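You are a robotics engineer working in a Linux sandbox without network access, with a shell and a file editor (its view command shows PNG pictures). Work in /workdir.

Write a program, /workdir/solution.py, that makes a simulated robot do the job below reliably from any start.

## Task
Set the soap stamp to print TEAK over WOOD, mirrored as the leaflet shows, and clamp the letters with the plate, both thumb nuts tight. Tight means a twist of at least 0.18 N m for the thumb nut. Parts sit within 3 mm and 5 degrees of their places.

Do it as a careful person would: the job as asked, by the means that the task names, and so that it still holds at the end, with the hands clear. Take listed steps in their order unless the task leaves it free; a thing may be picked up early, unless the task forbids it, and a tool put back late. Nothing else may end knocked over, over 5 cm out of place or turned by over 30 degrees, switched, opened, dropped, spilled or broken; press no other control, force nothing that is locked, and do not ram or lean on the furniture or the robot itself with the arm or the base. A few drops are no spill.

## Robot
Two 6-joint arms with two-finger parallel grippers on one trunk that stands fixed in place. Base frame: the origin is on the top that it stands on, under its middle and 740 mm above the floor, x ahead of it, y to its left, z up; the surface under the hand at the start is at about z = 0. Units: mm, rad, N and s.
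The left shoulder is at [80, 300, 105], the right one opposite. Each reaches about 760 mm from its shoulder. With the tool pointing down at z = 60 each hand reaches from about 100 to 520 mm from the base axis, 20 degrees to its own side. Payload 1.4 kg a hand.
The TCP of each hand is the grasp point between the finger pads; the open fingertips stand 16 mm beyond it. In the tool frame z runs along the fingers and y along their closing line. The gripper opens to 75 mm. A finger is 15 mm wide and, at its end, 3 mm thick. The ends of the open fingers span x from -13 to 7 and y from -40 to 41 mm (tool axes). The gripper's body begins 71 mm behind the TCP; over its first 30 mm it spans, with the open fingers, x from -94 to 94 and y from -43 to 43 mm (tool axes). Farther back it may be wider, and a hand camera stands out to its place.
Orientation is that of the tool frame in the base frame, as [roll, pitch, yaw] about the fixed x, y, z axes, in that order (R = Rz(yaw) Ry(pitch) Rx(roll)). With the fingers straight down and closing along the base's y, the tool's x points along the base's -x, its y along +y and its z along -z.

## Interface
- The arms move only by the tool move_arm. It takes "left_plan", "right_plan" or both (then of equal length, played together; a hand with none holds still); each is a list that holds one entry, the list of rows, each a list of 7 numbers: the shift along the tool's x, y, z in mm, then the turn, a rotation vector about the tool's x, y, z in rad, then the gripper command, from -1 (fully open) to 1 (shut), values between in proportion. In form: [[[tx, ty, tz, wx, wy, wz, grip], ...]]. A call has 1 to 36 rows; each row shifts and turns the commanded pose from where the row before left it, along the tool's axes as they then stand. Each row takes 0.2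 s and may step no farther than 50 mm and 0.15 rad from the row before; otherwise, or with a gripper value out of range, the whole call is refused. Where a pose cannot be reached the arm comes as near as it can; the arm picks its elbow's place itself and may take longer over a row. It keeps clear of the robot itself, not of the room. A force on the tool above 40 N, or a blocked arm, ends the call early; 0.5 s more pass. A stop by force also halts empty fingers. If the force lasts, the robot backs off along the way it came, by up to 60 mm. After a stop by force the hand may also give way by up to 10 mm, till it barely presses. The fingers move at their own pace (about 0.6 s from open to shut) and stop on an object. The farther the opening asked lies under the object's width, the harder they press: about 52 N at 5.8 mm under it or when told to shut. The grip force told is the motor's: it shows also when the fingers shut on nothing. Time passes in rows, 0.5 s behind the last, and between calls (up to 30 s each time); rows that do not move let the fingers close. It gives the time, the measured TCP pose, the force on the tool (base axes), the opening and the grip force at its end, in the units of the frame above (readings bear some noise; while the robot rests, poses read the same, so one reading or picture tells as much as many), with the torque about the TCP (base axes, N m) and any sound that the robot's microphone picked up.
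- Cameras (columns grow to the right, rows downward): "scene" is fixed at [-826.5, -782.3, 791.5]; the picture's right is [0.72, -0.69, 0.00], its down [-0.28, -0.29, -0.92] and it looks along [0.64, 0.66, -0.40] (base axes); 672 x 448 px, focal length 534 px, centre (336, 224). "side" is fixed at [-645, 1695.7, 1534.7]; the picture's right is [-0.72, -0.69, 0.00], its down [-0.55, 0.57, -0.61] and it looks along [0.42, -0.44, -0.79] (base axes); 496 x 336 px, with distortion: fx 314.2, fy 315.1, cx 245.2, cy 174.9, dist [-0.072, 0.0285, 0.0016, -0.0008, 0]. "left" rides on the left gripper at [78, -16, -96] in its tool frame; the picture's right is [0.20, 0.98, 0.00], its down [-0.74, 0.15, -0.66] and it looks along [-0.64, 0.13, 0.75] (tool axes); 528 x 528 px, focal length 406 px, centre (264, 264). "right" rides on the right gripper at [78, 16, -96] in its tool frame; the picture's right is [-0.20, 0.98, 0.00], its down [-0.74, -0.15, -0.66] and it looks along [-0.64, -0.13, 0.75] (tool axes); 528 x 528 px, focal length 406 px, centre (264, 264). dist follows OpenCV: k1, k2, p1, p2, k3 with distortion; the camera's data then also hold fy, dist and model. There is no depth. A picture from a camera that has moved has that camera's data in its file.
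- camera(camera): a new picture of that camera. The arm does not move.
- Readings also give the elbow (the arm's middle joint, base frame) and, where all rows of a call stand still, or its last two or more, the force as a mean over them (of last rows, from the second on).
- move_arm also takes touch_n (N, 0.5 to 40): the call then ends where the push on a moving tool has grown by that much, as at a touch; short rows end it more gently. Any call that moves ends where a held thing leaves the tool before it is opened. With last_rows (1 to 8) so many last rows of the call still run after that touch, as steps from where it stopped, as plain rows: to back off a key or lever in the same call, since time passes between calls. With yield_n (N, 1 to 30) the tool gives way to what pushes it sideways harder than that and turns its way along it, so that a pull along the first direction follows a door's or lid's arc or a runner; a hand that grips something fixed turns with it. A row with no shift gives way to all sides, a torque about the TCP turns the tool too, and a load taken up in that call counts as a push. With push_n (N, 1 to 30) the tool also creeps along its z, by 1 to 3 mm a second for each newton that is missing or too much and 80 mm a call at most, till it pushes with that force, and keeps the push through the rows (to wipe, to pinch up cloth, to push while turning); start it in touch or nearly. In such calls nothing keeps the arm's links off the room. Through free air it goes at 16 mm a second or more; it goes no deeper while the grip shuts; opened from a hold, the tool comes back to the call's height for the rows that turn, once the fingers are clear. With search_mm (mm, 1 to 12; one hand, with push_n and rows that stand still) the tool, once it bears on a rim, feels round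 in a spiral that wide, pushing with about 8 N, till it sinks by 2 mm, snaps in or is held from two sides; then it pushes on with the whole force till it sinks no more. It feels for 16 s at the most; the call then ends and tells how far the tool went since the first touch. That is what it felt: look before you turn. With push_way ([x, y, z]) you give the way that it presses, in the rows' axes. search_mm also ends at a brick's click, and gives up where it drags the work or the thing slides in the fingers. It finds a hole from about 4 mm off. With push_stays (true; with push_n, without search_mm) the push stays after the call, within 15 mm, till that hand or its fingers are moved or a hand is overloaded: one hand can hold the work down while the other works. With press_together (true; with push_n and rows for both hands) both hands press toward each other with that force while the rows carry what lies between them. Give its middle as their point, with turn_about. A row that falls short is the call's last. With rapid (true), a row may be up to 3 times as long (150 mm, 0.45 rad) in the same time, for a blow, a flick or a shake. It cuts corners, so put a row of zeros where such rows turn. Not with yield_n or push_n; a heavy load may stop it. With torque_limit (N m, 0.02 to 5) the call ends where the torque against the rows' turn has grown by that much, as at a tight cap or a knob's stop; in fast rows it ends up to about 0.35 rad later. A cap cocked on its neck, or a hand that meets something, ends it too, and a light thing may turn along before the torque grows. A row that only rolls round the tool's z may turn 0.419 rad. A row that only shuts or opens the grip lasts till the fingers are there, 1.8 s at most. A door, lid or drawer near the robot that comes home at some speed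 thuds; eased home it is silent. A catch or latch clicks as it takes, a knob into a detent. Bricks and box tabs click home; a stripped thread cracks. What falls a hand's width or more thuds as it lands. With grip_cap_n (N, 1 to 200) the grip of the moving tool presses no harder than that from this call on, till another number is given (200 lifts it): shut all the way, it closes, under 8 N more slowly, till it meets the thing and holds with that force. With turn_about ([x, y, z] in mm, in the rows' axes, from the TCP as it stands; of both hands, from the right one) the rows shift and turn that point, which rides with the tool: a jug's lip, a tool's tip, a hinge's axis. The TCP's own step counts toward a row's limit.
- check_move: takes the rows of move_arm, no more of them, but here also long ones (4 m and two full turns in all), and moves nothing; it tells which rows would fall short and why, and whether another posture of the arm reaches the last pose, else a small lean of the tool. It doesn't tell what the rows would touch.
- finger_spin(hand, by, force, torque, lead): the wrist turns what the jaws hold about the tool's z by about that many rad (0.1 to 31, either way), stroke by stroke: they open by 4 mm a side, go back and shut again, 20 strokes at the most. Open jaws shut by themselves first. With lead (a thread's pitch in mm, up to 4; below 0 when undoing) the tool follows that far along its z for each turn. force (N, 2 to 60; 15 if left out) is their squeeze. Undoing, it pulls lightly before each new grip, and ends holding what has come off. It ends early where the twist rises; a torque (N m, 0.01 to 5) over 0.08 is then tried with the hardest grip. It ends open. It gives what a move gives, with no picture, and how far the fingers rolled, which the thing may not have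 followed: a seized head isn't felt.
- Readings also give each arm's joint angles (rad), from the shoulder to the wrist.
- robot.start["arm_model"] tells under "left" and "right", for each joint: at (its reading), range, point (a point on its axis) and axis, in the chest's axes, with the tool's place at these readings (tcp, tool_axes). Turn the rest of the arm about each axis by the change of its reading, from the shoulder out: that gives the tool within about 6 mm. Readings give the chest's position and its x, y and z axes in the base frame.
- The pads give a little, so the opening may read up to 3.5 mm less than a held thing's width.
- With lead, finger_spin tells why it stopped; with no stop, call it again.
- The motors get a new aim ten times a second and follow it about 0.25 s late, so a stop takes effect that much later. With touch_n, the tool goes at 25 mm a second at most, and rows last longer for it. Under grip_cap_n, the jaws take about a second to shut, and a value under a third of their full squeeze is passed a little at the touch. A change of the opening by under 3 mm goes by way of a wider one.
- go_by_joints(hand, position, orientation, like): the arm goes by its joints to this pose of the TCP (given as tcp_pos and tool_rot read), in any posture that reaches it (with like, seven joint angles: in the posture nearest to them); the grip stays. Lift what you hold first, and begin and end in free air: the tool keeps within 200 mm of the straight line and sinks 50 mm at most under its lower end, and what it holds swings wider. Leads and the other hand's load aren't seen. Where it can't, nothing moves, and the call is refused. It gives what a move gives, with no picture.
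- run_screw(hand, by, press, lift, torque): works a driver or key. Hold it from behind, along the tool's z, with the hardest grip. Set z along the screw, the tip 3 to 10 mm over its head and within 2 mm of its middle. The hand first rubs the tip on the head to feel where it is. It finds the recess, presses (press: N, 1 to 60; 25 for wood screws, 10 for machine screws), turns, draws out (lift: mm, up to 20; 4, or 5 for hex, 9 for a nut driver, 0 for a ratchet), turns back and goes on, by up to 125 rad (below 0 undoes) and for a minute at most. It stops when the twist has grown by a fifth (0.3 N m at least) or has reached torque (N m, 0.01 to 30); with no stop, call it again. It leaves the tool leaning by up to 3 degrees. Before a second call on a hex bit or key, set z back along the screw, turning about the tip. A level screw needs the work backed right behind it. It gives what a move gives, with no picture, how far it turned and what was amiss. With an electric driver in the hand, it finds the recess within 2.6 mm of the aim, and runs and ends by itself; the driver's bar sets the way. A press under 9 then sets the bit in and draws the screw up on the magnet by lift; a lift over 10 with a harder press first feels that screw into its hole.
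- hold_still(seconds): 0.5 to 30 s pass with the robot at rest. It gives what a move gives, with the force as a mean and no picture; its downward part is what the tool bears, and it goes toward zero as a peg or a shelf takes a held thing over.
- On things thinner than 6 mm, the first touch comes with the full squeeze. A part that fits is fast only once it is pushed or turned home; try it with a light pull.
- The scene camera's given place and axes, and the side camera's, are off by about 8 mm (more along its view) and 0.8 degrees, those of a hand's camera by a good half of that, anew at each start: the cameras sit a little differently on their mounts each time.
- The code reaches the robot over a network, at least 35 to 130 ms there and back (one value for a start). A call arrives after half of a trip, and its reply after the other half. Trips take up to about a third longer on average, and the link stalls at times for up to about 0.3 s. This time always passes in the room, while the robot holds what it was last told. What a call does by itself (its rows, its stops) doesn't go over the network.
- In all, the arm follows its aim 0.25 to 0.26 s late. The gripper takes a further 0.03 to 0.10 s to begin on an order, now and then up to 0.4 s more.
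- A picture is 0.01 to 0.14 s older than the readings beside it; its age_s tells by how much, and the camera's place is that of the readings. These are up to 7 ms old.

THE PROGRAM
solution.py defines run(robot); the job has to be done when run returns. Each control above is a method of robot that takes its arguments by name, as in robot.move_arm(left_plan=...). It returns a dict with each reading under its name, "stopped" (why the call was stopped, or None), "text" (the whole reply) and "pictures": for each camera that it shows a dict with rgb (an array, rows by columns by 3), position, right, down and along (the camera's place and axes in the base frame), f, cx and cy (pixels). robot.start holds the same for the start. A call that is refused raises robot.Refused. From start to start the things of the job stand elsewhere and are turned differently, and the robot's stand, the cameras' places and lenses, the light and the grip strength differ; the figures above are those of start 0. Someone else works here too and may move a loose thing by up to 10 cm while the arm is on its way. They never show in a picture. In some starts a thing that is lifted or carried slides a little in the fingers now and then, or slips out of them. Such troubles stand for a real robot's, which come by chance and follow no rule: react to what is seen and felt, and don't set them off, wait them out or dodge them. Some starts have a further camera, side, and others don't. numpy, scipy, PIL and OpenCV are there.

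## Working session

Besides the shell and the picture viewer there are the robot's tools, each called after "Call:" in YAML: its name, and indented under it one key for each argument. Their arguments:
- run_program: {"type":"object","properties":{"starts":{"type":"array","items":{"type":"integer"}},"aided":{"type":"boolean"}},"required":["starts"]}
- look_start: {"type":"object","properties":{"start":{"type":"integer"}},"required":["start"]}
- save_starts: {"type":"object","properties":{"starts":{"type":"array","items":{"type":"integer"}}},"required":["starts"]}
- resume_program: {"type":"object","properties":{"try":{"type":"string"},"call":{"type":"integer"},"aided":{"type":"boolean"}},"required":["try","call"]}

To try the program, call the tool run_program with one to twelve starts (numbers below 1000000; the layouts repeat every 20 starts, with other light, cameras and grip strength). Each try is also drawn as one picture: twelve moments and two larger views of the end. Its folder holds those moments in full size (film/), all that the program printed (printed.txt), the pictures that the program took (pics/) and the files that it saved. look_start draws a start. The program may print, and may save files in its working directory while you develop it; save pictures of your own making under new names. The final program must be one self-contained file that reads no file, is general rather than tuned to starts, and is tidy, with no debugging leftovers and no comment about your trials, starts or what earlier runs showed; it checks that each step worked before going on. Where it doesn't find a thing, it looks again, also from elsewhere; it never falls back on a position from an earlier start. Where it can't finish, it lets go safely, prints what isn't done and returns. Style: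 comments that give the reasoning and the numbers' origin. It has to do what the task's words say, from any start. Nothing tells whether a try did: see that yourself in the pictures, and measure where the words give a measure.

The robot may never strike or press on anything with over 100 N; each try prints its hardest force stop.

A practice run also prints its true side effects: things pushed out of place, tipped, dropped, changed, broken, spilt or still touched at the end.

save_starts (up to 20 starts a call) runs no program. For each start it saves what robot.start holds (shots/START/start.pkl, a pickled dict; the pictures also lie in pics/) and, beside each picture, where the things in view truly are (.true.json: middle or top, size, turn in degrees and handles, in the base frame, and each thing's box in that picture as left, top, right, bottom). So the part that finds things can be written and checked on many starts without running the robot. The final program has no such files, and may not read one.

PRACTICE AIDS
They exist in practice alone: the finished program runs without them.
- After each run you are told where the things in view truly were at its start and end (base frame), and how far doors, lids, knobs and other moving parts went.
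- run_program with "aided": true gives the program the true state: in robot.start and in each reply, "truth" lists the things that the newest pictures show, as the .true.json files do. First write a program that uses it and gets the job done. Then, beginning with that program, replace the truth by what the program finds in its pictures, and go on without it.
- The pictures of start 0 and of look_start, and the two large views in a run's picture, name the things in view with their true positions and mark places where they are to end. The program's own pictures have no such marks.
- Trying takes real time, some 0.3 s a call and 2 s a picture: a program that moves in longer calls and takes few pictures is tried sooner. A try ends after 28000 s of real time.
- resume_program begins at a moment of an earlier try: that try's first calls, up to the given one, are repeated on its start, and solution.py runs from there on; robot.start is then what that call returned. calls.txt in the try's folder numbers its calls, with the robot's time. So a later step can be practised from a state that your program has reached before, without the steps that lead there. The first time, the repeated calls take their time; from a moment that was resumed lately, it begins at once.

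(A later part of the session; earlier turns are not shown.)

```bash
cd /workdir; cat src/f_bench.py; cat src/b_shapes.py
```

```text
# ----------------------------------------------------------------------------------------------
# What is known to lie on the bench
# ----------------------------------------------------------------------------------------------

def plain_to_see(rays):
    """Whether a part would be found along these rays to the camera: it is near enough, not seen
    too flat, and not from straight above, where it mirrors the lamp."""
    distance = np.linalg.norm(rays, axis=-1)
    return (distance < 370) & (np.cos(56 * DEG) * distance < rays[..., 2]) & (rays[..., 2] < np.cos(14 * DEG) * distance)


def hand_points(opening):
    """Points all over the hand (tool frame), each with the room that it needs in a fourth column.

    The room grows away from the fingertips, since the hand's tilt is only known to 2 degrees or so.
    """
    points = []
    sections = FINGER_SECTIONS[::-1]
    for z in (16, 13, 9, 5, 0, -6, -13, -21, -32, -45, -58):
        far, near, thick = (np.interp(z, sections[:, 0], sections[:, i]) for i in (1, 2, 3))
        points += [(x, sign * (opening / 2 + outwards), z, (16 - z) / 30) for sign in (-1, 1)
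                   for x in np.linspace(far, near, 4 if z > -10 else 5) for outwards in (0, thick)]
    points += [(x, y, -71, 4) for x in np.linspace(-94, 94, 13) for y in np.linspace(-43, 43, 6)]
    points += [(x, y, z, 6) for x in (-94, -47, 0, 47, 98) for y in (-43, 0, 43) for z in (-101, -135)]
    points += [(*-WRIST_TO_TCP, 85)]        # the wrist, whose motor stands out
    return np.array(points)


def placed(tool, points):
    return np.c_[apply(tool, points[:, :3]), points[:, 3]]


def clearance(points):
    """Room between such points and the table."""
    return (points[:, 2] - points[:, 3]).min()


class Thing:
    """A block, a nut or the plate."""

    def __init__(self, shape, frame):
        self.shape, self.frame, self.worth = shape, frame, 0.0
        self.votes = np.zeros((len(LETTERS), 4))        # for each letter at each quarter turn of the frame
        self.in_place = False       # put where it is to end
        self.looks = []             # poses of the tool from which it was looked at closely
        self.bad_grips = []         # arms and poses of the tool with which it could not be taken
        self.bad_spots = []         # places where it could not be set down

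    @property
    def middle(self):
        return apply(self.frame, self.shape.middle)

    @property
    def upright(self):
        return self.frame[2, 2] > 0.97

    @property
    def letter(self):
        return LETTERS[self.votes.max(1).argmax()] if self.votes.any() else None

    @property
    def symmetric(self):
        return self.letter in ("O", "N", "I")

    @property
    def lead(self):
        """By how much its letter, this way round, leads all other readings."""
        rivals = self.votes.copy()
        rivals[self.votes.max(1).argmax(), ::2 if self.symmetric else 4] = 0
        return self.votes.max() - rivals.max()

    @property
    def known(self):
        """A lying block shows its letter at such a slant that it may well be misread."""
        return self.shape is not BLOCK or self.upright and self.lead > SURE

    def absorb(self, sighting, newest_counts=False):
        """Takes over what a picture shows, where that is better than what was known."""
        count = {BLOCK: 4 if sighting.frame[2, 2] > 0.9 else 2, NUT: 12, PLATE: 2}[self.shape]
        twins = [spun(sighting.frame, 2 * np.pi * i / count) for i in range(count)]
        steps = int(np.argmin([norm(difference(self.frame, twin)[3:]) for twin in twins]))
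        alike = norm(difference(self.frame, twins[steps])[3:]) < 0.5
        if newest_counts or sighting.worth > 0.9 * self.worth and (alike or sighting.merit > 0.6):
            self.frame, self.worth = twins[steps], sighting.worth
            self.votes *= alike
        elif not alike:
            return
        if self.shape is BLOCK:
            # Older votes fade, so that good views can overrule them.
            self.votes *= 1 - 0.1 * min(sighting.votes.max(), 2)
            self.votes += np.roll(sighting.votes, -steps * 4 // count, 1)
            best = self.votes[self.votes.max(1).argmax()]
            quarter = int((best[:2] + best[2:] if self.symmetric else best).argmax())
            self.frame, self.votes = spun(self.frame, quarter * np.pi / 2), np.roll(self.votes, -quarter, 1)


class Bench:
    """The fixtures, placed by the holder's frame, and the loose things among them."""

    def __init__(self):
        self.holder, self.things = None, []
        # Boxes, as frame and half sizes, and how far they are padded. The robot refuses to bring a
        # hand within 70 mm of the axis of an arm's base.
        self.fixtures = [(pose(), (56, 56, 100), 0), (pose(-75 * X), (45, 35, 600), 0)]      # the mast
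        self.fixtures += [(pose(base * (1, 1, 0)), (0, 0, 100), 76) for base in BASE.values()]
        # The places to search: all within the arms' reach.
        self.cells = np.array([(x, y, 20.0) for x in range(80, 720, 30) for y in range(-540, 541, 30)
                               if np.hypot(x - 60, abs(y) - 300) < 680])
        self.wanting = np.ones(len(self.cells), int)        # in how many more pictures each is to be seen
        self.last_loss = np.array([350.0, 0, 0])            # a search spreads from here

    def search_anew(self, around=None):
        room = self.obstacles(fixtures_only=True)
        self.wanting = np.array([int(room(np.r_[cell + 20 * Z, 0][None]) > 8) for cell in self.cells])
        if around is not None:
            # What is lost mostly lies close by, but may be hidden or washed out in any one picture.
            self.last_loss = around
            self.wanting[np.linalg.norm((self.cells - around)[:, :2], axis=1) < 130] *= 2
        for thing in self.things:
            thing.looks = thing.looks[-1:]

    def set_holder(self, frame):
        self.holder = frame
        self.leaflet = frame @ pose((0, LEAFLET_Y, -HOLDER_TOP), turn(-LEAFLET_LEAN * X))
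        length, depth, height = HOLDER_SIZE
        slope = LEAFLET_HEIGHT / np.cos(LEAFLET_LEAN)
        boxes = [((0, BOARD_Y, -HOLDER_TOP), (BOARD_SIZE[0] / 2, BOARD_SIZE[1] / 2, BOARD_TOP)),
                 (-height * Z, (length / 2, depth / 2, height)),
                 (-height * Z, (length / 2 + 12, 22, 7)), (-height * Z, (52, depth / 2 + 12, 7)),      # its stops
                 ((0, LEAFLET_Y + 100, -HOLDER_TOP), (LEAFLET_WIDTH / 2, 100, 4)),     # the leaflet's foot
                 ((0, LEAFLET_Y + 140, 0), (130, 60, 120)),                            # and its prop
                 ((0, WALL_Y + 100, 0), (2000, 100, 2000))]
        for side in (-1, 1):
            boxes += [(side * STUD_X * X, (3, 3, STUD_TOP)), ((side * RESTS_X, RESTS_Y, -HOLDER_TOP), (6, 46, RESTS_TOP))]
        self.fixtures[4:] = [(frame @ pose(middle), half, 0) for middle, half in boxes]
        self.fixtures += [(self.leaflet @ pose((0, 4, slope / 2)), (LEAFLET_WIDTH / 2, 4, slope / 2), 6)]

    @property
    def on_rests(self):
        return self.holder @ pose((0, RESTS_Y, RESTS_TOP - HOLDER_TOP))

    def ground_at(self, point, thing=None):
        """Height of what a thing would rest on there."""
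        for plate in self.all(PLATE):
            if plate is not thing and (np.abs(apply(inverse(plate.frame), point)[:2]) < PLATE.corners.max(0)[:2] - 4).all():
                return plate.frame[2, 3] + PLATE_SIZE[2]
        x, y, _ = apply(inverse(self.holder), point)
        if abs(x) < HOLDER_SIZE[0] / 2 - 4 and abs(y) < HOLDER_SIZE[1] / 2 - 4:
            return HOLDER_TOP
        return BOARD_TOP if self.inside_board(point) > 0 else 0.0

    def settled(self, thing, ray=-Z):
        """A loose thing's frame, brought to the ground along a ray if it was seen near it."""
        gap = apply(thing.frame, thing.shape.corners)[:, 2].min() - self.ground_at(thing.middle, thing)
        return shifted(thing.frame, ray * gap / max(-ray[2], 0.5) * (abs(gap) < 6 and not thing.in_place))

    def inside_board(self, point):
        return (np.array(BOARD_SIZE) / 2 - np.abs(apply(inverse(self.holder), point)[:2] - (0, BOARD_Y))).min()

    def all(self, shape):
        return [thing for thing in self.things if thing.shape is shape]

    def loose(self, shape):
        return [thing for thing in self.all(shape) if not thing.in_place]

    def obstacles(self, ignoring=None, fixtures_only=False):
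        """Returns a function that gives the least room left round points of four columns."""
        boxes = [(*box, False) for box in self.fixtures]
        for thing in self.things:
            if thing is not ignoring and not fixtures_only:
                solids = thing.shape.solids if thing.shape is BLOCK else [thing.shape.corners]
                frame = self.settled(thing)
                boxes += [(frame @ pose((solid.max(0) + solid.min(0)) / 2), np.ptp(solid, axis=0) / 2, 0.3, not thing.in_place)
                          for solid in solids]
        frames, halves, paddings, loose = (np.array(column, float) for column in zip(*boxes))
        into = np.linalg.inv(frames)[:, :3]

        def room(points):
            middle = points[:, :3].mean(0)
            extent = np.linalg.norm(points[:, :3] - middle, axis=1).max() + points[:, 3].max() + 30
            near = (np.abs(into[..., :3] @ middle + into[..., 3]) - halves).max(1) - paddings < extent
            beyond = np.abs(into[near, :, :3] @ points[:, :3].T + into[near, :, 3:]) - halves[near, :, None]
            distance = np.linalg.norm(np.maximum(beyond, 0), axis=1) + np.minimum(beyond.max(1), 0) - paddings[near, None]
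            # Under the hand's body a loose thing is out of the camera's sight, so it gets twice the room.
            distance -= loose[near, None] * np.minimum(points[:, 3], 5)
            return (np.minimum(distance.min(0, initial=np.inf), points[:, 2]) - points[:, 3]).min()

        return room

    def behind_leaflet(self, eye, points):
        eye, points = apply(inverse(self.leaflet), eye), apply(inverse(self.leaflet), np.atleast_2d(points))
        crossing = eye + (points - eye) * eye[1] / np.minimum(eye[1] - points[:, 1:2], -1e-6)
        return (points[:, 1] > -5) & (np.abs(crossing[:, 0]) < LEAFLET_WIDTH / 2 + 15)

    def take_in(self, shot, view, target=None):
        """Brings the things up to date with a picture. Returns whether it shows the target."""
        shown = self.update(shot, view, BLOCK, target) + self.update(shot, view, NUT, target)
        if target in self.loose(PLATE) or not self.all(PLATE):
            shown += self.update_plate(shot, view)
        self.wanting -= (shot.look_up(shot.well_inside(view & (glare(shot.rgb) < 0.5)), shot.pixel_of(self.cells))
                         & ~self.behind_leaflet(shot.camera[:3, 3], self.cells)
                         & plain_to_see(shot.camera[:3, 3] - self.cells))
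        return target in shown

    def update_plate(self, shot, view):
        view = view & (shot.cover([(shot.seen_from_here(thing.frame), BLOCK) for thing in self.all(BLOCK)], 3) == 0)
        sighting = find_plate(shot, view, [plate.frame for plate in self.all(PLATE)])
        if sighting is None:
            return []
        if not self.all(PLATE):
            self.things.append(Thing(PLATE, sighting.frame))
        self.all(PLATE)[0].absorb(sighting, True)
        return self.all(PLATE)

    def sightings(self, shot, view, shape, target):
        """The loose blocks, or nuts, in a picture, best first. The target is first sought where it was."""
        eye, taken = shot.camera[:3, 3], [thing for thing in self.all(shape) if thing.in_place]
        expected = [sight(shot, shape, self.settled(target, unit(target.middle - eye)), view)] if target in self.loose(shape) else []
        expected = [sighting for sighting in expected if sighting.share > 0.55 and sighting.in_view > 0.5]
        taken += [sighting for sighting in expected if sighting.share > 0.75]
        rest = view & (shot.cover([(shot.seen_from_here(one.frame), shape) for one in taken], 13) == 0)
        others = [sighting for sighting in find_parts(shot, shape, rest, self.ground_at)
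                  if not self.behind_leaflet(eye, sighting.middle)[0]
                  and all(norm(one.middle - sighting.middle) > 15 for one in taken)]
        for sighting in expected:
            rivals = [other for other in others if norm(other.middle - sighting.middle) < 15]
            if all(rival.share < sighting.share + 0.12 for rival in rivals):
                return [sighting] + sorted(set(others) - set(rivals), key=lambda other: -other.worth)
        return sorted(others, key=lambda other: -other.worth)

    def update(self, shot, view, shape, target):
        """Matches the blocks, or the nuts, in a picture to the known ones. Returns those that it shows well."""
        unseen, shown = self.loose(shape), []
        for sighting in self.sightings(shot, view, shape, target):
            thing = min(unseen, key=lambda one: norm(one.middle - sighting.middle), default=None)
            # Errors of the camera's pose grow with the distance; so did those of the earlier sighting.
            if thing is None or norm(thing.middle - sighting.middle) > 14 + 0.04 * sighting.distance:
                crowded = any(norm(one.middle - sighting.middle) < 16 for one in self.all(shape))
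                if sighting.merit < 0.6 or sighting.in_view < 0.6 or crowded:
                    continue
                thing = Thing(shape, sighting.frame)
                self.things.append(thing)
            else:
                unseen.remove(thing)
            shown += [thing] * (sighting.share > 0.55)
            thing.absorb(sighting, thing is target and thing in shown)
        self.forget_missing(shot, view, unseen)
        return shown

    def forget_missing(self, shot, view, things):
        """Drops things whose place is in plain view and shows nothing of their colour."""
        for thing in things:
            frame = shot.seen_from_here(thing.frame)
            place = view & (shot.paint(shot.blank(), frame, thing.shape.solids) > 0)
            whole = shot.look_up(view, shot.project(frame, thing.shape.edges[:, :3])).mean() > 0.85
            if whole and place.any() and norm(frame[:3, 3]) < 340:
                if (evidence_of(shot, thing.shape.colour, view)[place] > -0.1).mean() < 0.1:
                    self.things.remove(thing)
                    if thing.known or thing.looks:
                        self.search_anew(thing.middle)

    def free_spots(self, thing):
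        """Frames in which a thing can be set down: flat and empty, on the board or close beside it."""
        if thing.shape is PLATE:
            return np.array([self.on_rests, spun(self.on_rests, np.pi)])
        room = self.obstacles(thing)
        spots = [np.r_[cell[:2], self.ground_at(cell)] for cell in self.cells[self.cells[:, 0] < 480]
                 if abs(self.inside_board(cell)) > 24 and self.inside_board(cell) > -90
                 and all(norm((cell - bad)[:2]) > 45 for bad in thing.bad_spots)]
        ring = np.c_[np.vstack([(0, 0), polygon(0, 0, 16, 6), polygon(0, 0, 32, 14)]), np.full(21, 6), np.zeros(21)]
        return np.array([lying_flat(*spot, yaw * DEG) for spot in spots
                         if spot[2] <= BOARD_TOP and room(ring + np.r_[spot, 0]) > 2.5 for yaw in range(0, 360, 15)])
# ----------------------------------------------------------------------------------------------
# The parts. All sizes were measured in hand-camera pictures.
# The holder's frame lies in the middle of its top face: x to the reader's right, y towards the
# leaflet. A block's frame lies in the middle of its sole, y towards the top of its letter. The
# frames of the plate and of a nut lie in the middle of the underside.
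# ----------------------------------------------------------------------------------------------

BOARD_TOP, BOARD_SIZE, BOARD_Y = 9.0, (850.0, 300.0), -30.0
HOLDER_TOP, HOLDER_SIZE = 24.2, (184.0, 72.0, 15.2)
POCKET_SIZE, POCKET_DEPTH, PITCH, ROW_Y = (15.8, 20.8), 7.0, 18.0, 17.0
STUD_X, STUD_TOP = 74.0, 15.0
BODY, BODY_TOP, FOOT, FOOT_TOP, LETTER_SIZE, LETTER_TOP = 15.0, 32.0, 20.0, 7.0, 12.0, 34.5
ROUNDING = 0.6          # by so much their rounded edges make blocks and plate look slimmer
PLATE_SIZE, WINDOW_SIZE, HOLE = (180.0, 58.0, 5.0), (71.8, 16.6), 7.3
PLATE_SEAT = 1.0        # the plate lies on the blocks' feet
RESTS_X, RESTS_Y, RESTS_TOP = 54.0, -115.0, 19.0
NUT_RADIUS, NUT_HEIGHT, COLLAR_RADIUS, COLLAR_HEIGHT, BORE = 14.0, 16.0, 8.0, 5.0, 6.0
FLAT, NUT_WIDTH = 30 * DEG, 27.0        # a nut's wheel has twelve flats
NUT_OPENING = 36.0      # the fingers pass round the wheel, and clear of the letters
TIGHT = 0.35            # N m: twice what is asked, since torques are only reckoned from the motors
THREAD = 1.0            # mm a turn: the studs are M6
NUT_TURNS = 6 * 2 * np.pi               # a nut slips 3 mm onto its stud, and is then 6 mm over the plate
LEAFLET_Y, LEAFLET_WIDTH, LEAFLET_HEIGHT, LEAFLET_LEAN = 138.0, 420.0, 265.0, 28 * DEG
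WALL_Y = 335.0

# Mirrored, each word runs from right to left, and the first word lies in the far row. This is
# also the order of the leaflet's steps.
SLOTS = [(letter, (1.5 - place) * PITCH, row * ROW_Y)
         for word, row in (("TEAK", 1), ("WOOD", -1)) for place, letter in enumerate(word)]

OUTLINE, RIM = range(2)             # kinds of edge: convex, or round an opening


def rectangle(x, y, width, depth):
    return [(x + i * width / 2, y + j * depth / 2) for i, j in ((-1, -1), (1, -1), (1, 1), (-1, 1))]


def polygon(x, y, radius, corners):
    angles = np.arange(corners) * 2 * np.pi / corners
    return np.c_[x + radius * np.cos(angles), y + radius * np.sin(angles)]


def circle(radius, z):
    return np.c_[polygon(0, 0, radius, 24), np.full(24, z)]


def prism_corners(outline, low, high):
    return np.array([(*corner, z) for z in (low, high) for corner in outline])


class Shape:
    """A part made of upright prisms, with points along its edges for matching it to pictures.

    Extras are further prisms of it, whose own edges don't show clearly.
    """

    def __init__(self, colour, prisms, openings=(), step=2.0, extras=()):
        self.colour = colour
        self.solids = [prism_corners(*prism) for prism in prisms]
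        self.bulk = self.solids + [prism_corners(*prism) for prism in extras]
        self.planes = [np.unique(ConvexHull(solid).equations.round(5), axis=0) for solid in self.bulk]
        self.corners = np.vstack(self.bulk)
        self.middle = (self.corners.min(0) + self.corners.max(0)) / 2
        # It rests on those faces of its hull over which its middle lies.
        hull = np.unique(ConvexHull(self.corners).equations.round(5), axis=0)
        feet = self.middle - hull[:, :3] * (hull @ np.r_[self.middle, 1])[:, None]
        self.ups = -hull[(feet @ hull[:, :3].T + hull[:, 3] < 0.01).all(1), :3]
        rows = []
        for outline, low, high in prisms:
            rows += self._ring(outline, high, Z, OUTLINE, step) + self._ring(outline, low, -Z, OUTLINE, step)
            normals = self._normals(outline)
            for i, corner in enumerate(outline):
                rows += self._line((*corner, low), (*corner, high), normals[i - 1], normals[i], OUTLINE, step)
        for outline, z in openings:
            rows += self._ring(outline, z, Z, RIM, step)
        self.edges = np.array(rows)
        # Where one prism stands on another, the edges between them are no part of the outline.
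        below = self.edges[:, :3] + 0.2 * self.edges[:, 6:9] - 0.2 * self.edges[:, 9:12]
        self.edges = self.edges[~self.contains(below) | (self.edges[:, 12] == RIM)]

    @staticmethod
    def _normals(outline):
        along = unit(np.roll(outline, -1, 0) - np.array(outline))
        return np.c_[along[:, 1], -along[:, 0], np.zeros(len(along))]

    def _ring(self, outline, z, face, kind, step):
        walls = self._normals(outline) * (-1 if kind == RIM else 1)
        return [row for i, wall in enumerate(walls) for row in self._line(
            (*outline[i], z), (*outline[(i + 1) % len(walls)], z), face, wall, kind, step)]

    @staticmethod
    def _line(start, end, face, other_face, kind, step):
        """Rows of point, direction, the normals of both faces and kind; none right at a corner."""
        start, end = np.array(start, float), np.array(end, float)
        length = norm(end - start)
        count, spare = max(1, round(length / step)), min(0.6, 0.2 * length)
        places = spare + (np.arange(count) + 0.5) / count * (length - 2 * spare)
        return [np.r_[start + unit(end - start) * place, unit(end - start), face, other_face, kind]
                for place in places]

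    def levelled(self, frame, within=np.inf):
        """The frame turned to the nearest way of resting, unless that moves a corner by more than so many mm."""
        axis = np.cross(frame[:3, :3] @ self.ups[(self.ups @ frame[2, :3]).argmax()], Z)
        level = turn_about(apply(frame, self.middle), unit(axis) * np.arcsin(norm(axis))) @ frame
        return level if np.abs(apply(level, self.corners) - apply(frame, self.corners)).max() < within else frame

    def grounded(self, frame):
        return shifted(frame, -apply(frame, self.corners)[:, 2].min() * Z)

    def resting(self, up):
        """The frame in which it rests over the origin with this side up."""
        return self.grounded(pose(rotation=turn(unit(np.cross(up, Z)) * np.arccos(up[2]))) @ pose(-self.middle))

    def leans(self, frame):
        return (self.ups @ frame[2, :3]).max() < np.cos(DEG)

    def contains(self, points):
        return np.any([(points @ p[:, :3].T + p[:, 3] < 0).all(1) for p in self.planes], axis=0)

    def meets(self, eye, points, beyond=False):
        """Whether the rays from the eye enter the part before these points (or at all)."""
        hit = np.zeros(len(points), bool)
        for planes in self.planes:
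            start = planes[:, :3] @ eye + planes[:, 3] + 0.05
            rate = (points - eye) @ planes[:, :3].T
            crossing = -start / np.where(np.abs(rate) < 1e-9, 1e-9, rate)
            enters = np.where(rate < 0, crossing, 0).max(1)
            leaves = np.where(rate >= 0, crossing, np.inf).min(1)
            hit |= (enters < leaves) & (beyond | (enters < 0.997))
        return hit


def holder_shape():
    length, depth, height = HOLDER_SIZE
    shape = Shape("blue", [(rectangle(0, 0, length, depth), -height, 0)],
                  [(rectangle(x, y, *POCKET_SIZE), 0) for _, x, y in SLOTS], step=3.5)
    # Wooden stops hide the middle of each side up to 8.5 mm under the top face.
    edges = shape.edges
    behind_stop = (edges[:, 8] < -0.5) & ((np.abs(edges[:, 0]) < 54) | (np.abs(edges[:, 1]) < 23))
    edges[behind_stop, :3] += 0.5 * edges[behind_stop, 9:12] + (height - 8.5) * Z
    return shape


def plate_shape():
    length, depth, height = PLATE_SIZE
    openings = [(outline, height) for side in (-1, 1) for outline in (
        rectangle(0, side * ROW_Y, *WINDOW_SIZE), polygon(side * STUD_X, 0, HOLE / 2, 12))]
    return Shape("steel", [(rectangle(0, 0, length - ROUNDING, depth - ROUNDING), 0, height)], openings, step=3.0)


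HOLDER = holder_shape()
PLATE = plate_shape()
BLOCK = Shape("brass", [(rectangle(0, 0, BODY - ROUNDING, FOOT - ROUNDING), 0.2, FOOT_TOP),
                        (rectangle(0, 0, BODY - ROUNDING, BODY - ROUNDING), FOOT_TOP, BODY_TOP)], step=1.6,
              extras=[(rectangle(0, 0, LETTER_SIZE, LETTER_SIZE), BODY_TOP + 0.2, LETTER_TOP)])
# A nut is a red wheel on a steel collar, which the wheel hides from above.
NUT = Shape("red", [(polygon(0, 0, NUT_RADIUS, 12), COLLAR_HEIGHT, NUT_HEIGHT)],
            [(polygon(0, 0, BORE / 2, 12), NUT_HEIGHT)], step=2.4,
            extras=[(polygon(0, 0, COLLAR_RADIUS, 8), 0, COLLAR_HEIGHT - 0.2)])
```

```bash
cd /workdir; cat src/a_math.py | sed -n 1,89p; cat dev/ed.py; cat dev/p1.py; cat dev/x_drop.py
```

```text
import collections
import contextlib
import itertools

import cv2
import numpy as np
from scipy.optimize import least_squares
from scipy.spatial import ConvexHull
from scipy.spatial.transform import Rotation

DEG = np.pi / 180
X, Y, Z = np.eye(3)


# ----------------------------------------------------------------------------------------------
# Poses: 4 x 4 matrices, in mm and rad
# ----------------------------------------------------------------------------------------------

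def turn(vector):
    return cv2.Rodrigues(np.array(vector, float))[0]


def turn_vector(matrix):
    return Rotation.from_matrix(matrix[:3, :3]).as_rotvec()


def pose(position=(0, 0, 0), rotation=np.eye(3)):
    result = np.eye(4)
    result[:3, :3], result[:3, 3] = rotation, position
    return result


def inverse(frame):
    return pose(-frame[:3, :3].T @ frame[:3, 3], frame[:3, :3].T)


def apply(frame, points):
    return np.asarray(points) @ frame[:3, :3].T + frame[:3, 3]


def nudged(frame, step):
    """The frame shifted by step[:3] and turned by step[3:], both in its own axes."""
    return frame @ pose(step[:3], turn(step[3:]))


def difference(frame, other):
    """The step that nudges frame into other."""
    between = inverse(frame) @ other
    return np.r_[between[:3, 3], turn_vector(between)]


def shifted(frame, offset):
    return pose(frame[:3, 3] + offset, frame[:3, :3])


def turn_about(point, vector):
    return pose(point, turn(vector)) @ pose(-point)


def lying_flat(x, y, z, yaw):
    return pose((x, y, z), turn(yaw * Z))


def spun(frame, angle):
    return frame @ pose(rotation=turn(angle * Z))


def ramp(value, low, high):
    """0 at low, 1 at high and beyond."""
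    return np.clip((value - low) / (high - low), 0, 1)


def yaw_of(frame):
    return np.arctan2(frame[1, 0], frame[0, 0])


def unit(vector):
    return vector / np.maximum(np.linalg.norm(vector, axis=-1, keepdims=True), 1e-9)


def norm(vector):
    return float(np.linalg.norm(vector))


def weights(*spreads):
    """Information matrix of independent errors with these standard deviations."""
    return np.diag(1 / np.square(np.array(spreads, float)))


def sub(path,old,new,count=1):
    s=open(path).read();assert old in s,(path,old[:60]);open(path,'w').write(s.replace(old,new,count))
def between(path,a,b,new):
    s=open(path).read();i=s.index(a);j=s.index(b,i) if b else len(s);open(path,'w').write(s[:i]+new+s[j:])
def dbg(*a):pass
exec(open('/workdir/dev/lib.py').read())
def sim(s,seed,flip):
    j=true_job(s,seed,flip);b=j.bench;out=[]
    for a in j.arms: a.reading=a.aim=forward(a.side,a.joints_for(a.facing(-40,170,160)))
    def carry(t,goal,final,name):
        txt=name+('' if t.upright else '~')+':'
        for k in range(5):
            pl=Planner(j.arms,b,t,goal);p=pl.choose_grip()
            if p is None: txt+='NONE(%d,%d)'%tuple(t.middle[:2]);break
            a,g,d=p.arm,p.grip,p.direct;txt+=a.side[0]+('*' if p.approach.opening!=pl.grips.opening else '')
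            if a.route(drawn_back(t.frame@g@p.approach.skew),p.approach.opening) is None: txt+='!way'
            if d: break
            c=pl.choose_spot([(a,g,0.)])
            if c[2] is None: txt+='NOSPOT';break
            t.frame=c[2]@inverse(g)
            if t.frame[2,2]>.5: t.frame=lying_flat(*t.frame[:2,3],b.ground_at(t.middle),yaw_of(t.frame))
        else: txt+='LOOP'
        t.frame=b.holder@final;t.in_place=True;out.append(txt)
    for p in j.pockets:
        ts=[t for t in b.loose(BLOCK) if t.letter==p.letter]
        if ts: carry(ts[0],j.letter_goal(p),p.seat,p.letter)
        else: out.append(p.letter+'?')
    carry(b.loose(PLATE)[0],j.plate_goal(),pose(Z),'P')
    for side in(-1,1):
        if b.loose(NUT): carry(b.loose(NUT)[0],j.nut_goal(side),pose((side*STUD_X,0,6)),'n')
    return ' '.join(out)
seed=int(sys.argv[1])
for s in ([int(x) for x in sys.argv[2].split(',')] if len(sys.argv)>2 else range(20)):
    t=time.time();print(s,sim(s,seed*100+s,seed%2),'%.0fs'%(time.time()-t),flush=True)

# ---- dev only: lets parts fall in mid-carry to exercise the recovery ----
SKIP_LETTERS=True;DROPS={'red':3,'steel':1,'brass':0}
_rng=np.random.default_rng(int(time.time()*1000+os.getpid())%2**31)
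_go=Worker.go
def _go2(s,arm,tool):
    c=arm.held and arm.held.shape.colour
    if c and DROPS[c]>0 and not arm.dropped:
        way=arm.route(tool)
        if way:
            DROPS[c]-=1;n=max(2,int(len(way)*_rng.uniform(.15,.95)))
            arm.send(arm.rows_through([forward(arm.side,j) for j in way[:n]],30))
            if c=='red' and DROPS[c]<2:
                for k in range(60):
                    t=shifted(arm.tool,(150-arm.tool[2,3])*Z)@pose(rotation=turn(_rng.choice([-1,1])*_rng.uniform(50,110-k)*DEG*Y))
                    js=np.linspace(arm.joints_for(shifted(arm.tool,(150-arm.tool[2,3])*Z)),arm.joints_for(t),15);room=s.bench.obstacles()
                    if arm.margin(t)>.05 and all(room(placed(arm.tool_at(j),arm.outline()))>10 for j in js):
                        arm.send(arm.rows_through([forward(arm.side,j) for j in js],30));break
            P('FORCED DROP',c,arm.tool[:3,3].round(),arm.tool[:3,2].round(2))
            o=float(np.clip(1-(arm.width+10)/37.5,-1,1))
            arm.send([[0]*6+[o]]);arm.send([[0]*6+[1.]])
            raise Setback('forced drop')
    return _go(s,arm,tool)
Worker.go=_go2
if SKIP_LETTERS:
    def _steps(self):
        yield "plate", self.set_plate, self.plate_goal()
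        for side in (-1, 1):
            yield "thumb nut", self.set_nut, self.nut_goal(side), side
    Job.steps=_steps
    NUT_TURNS+=2*np.pi
```

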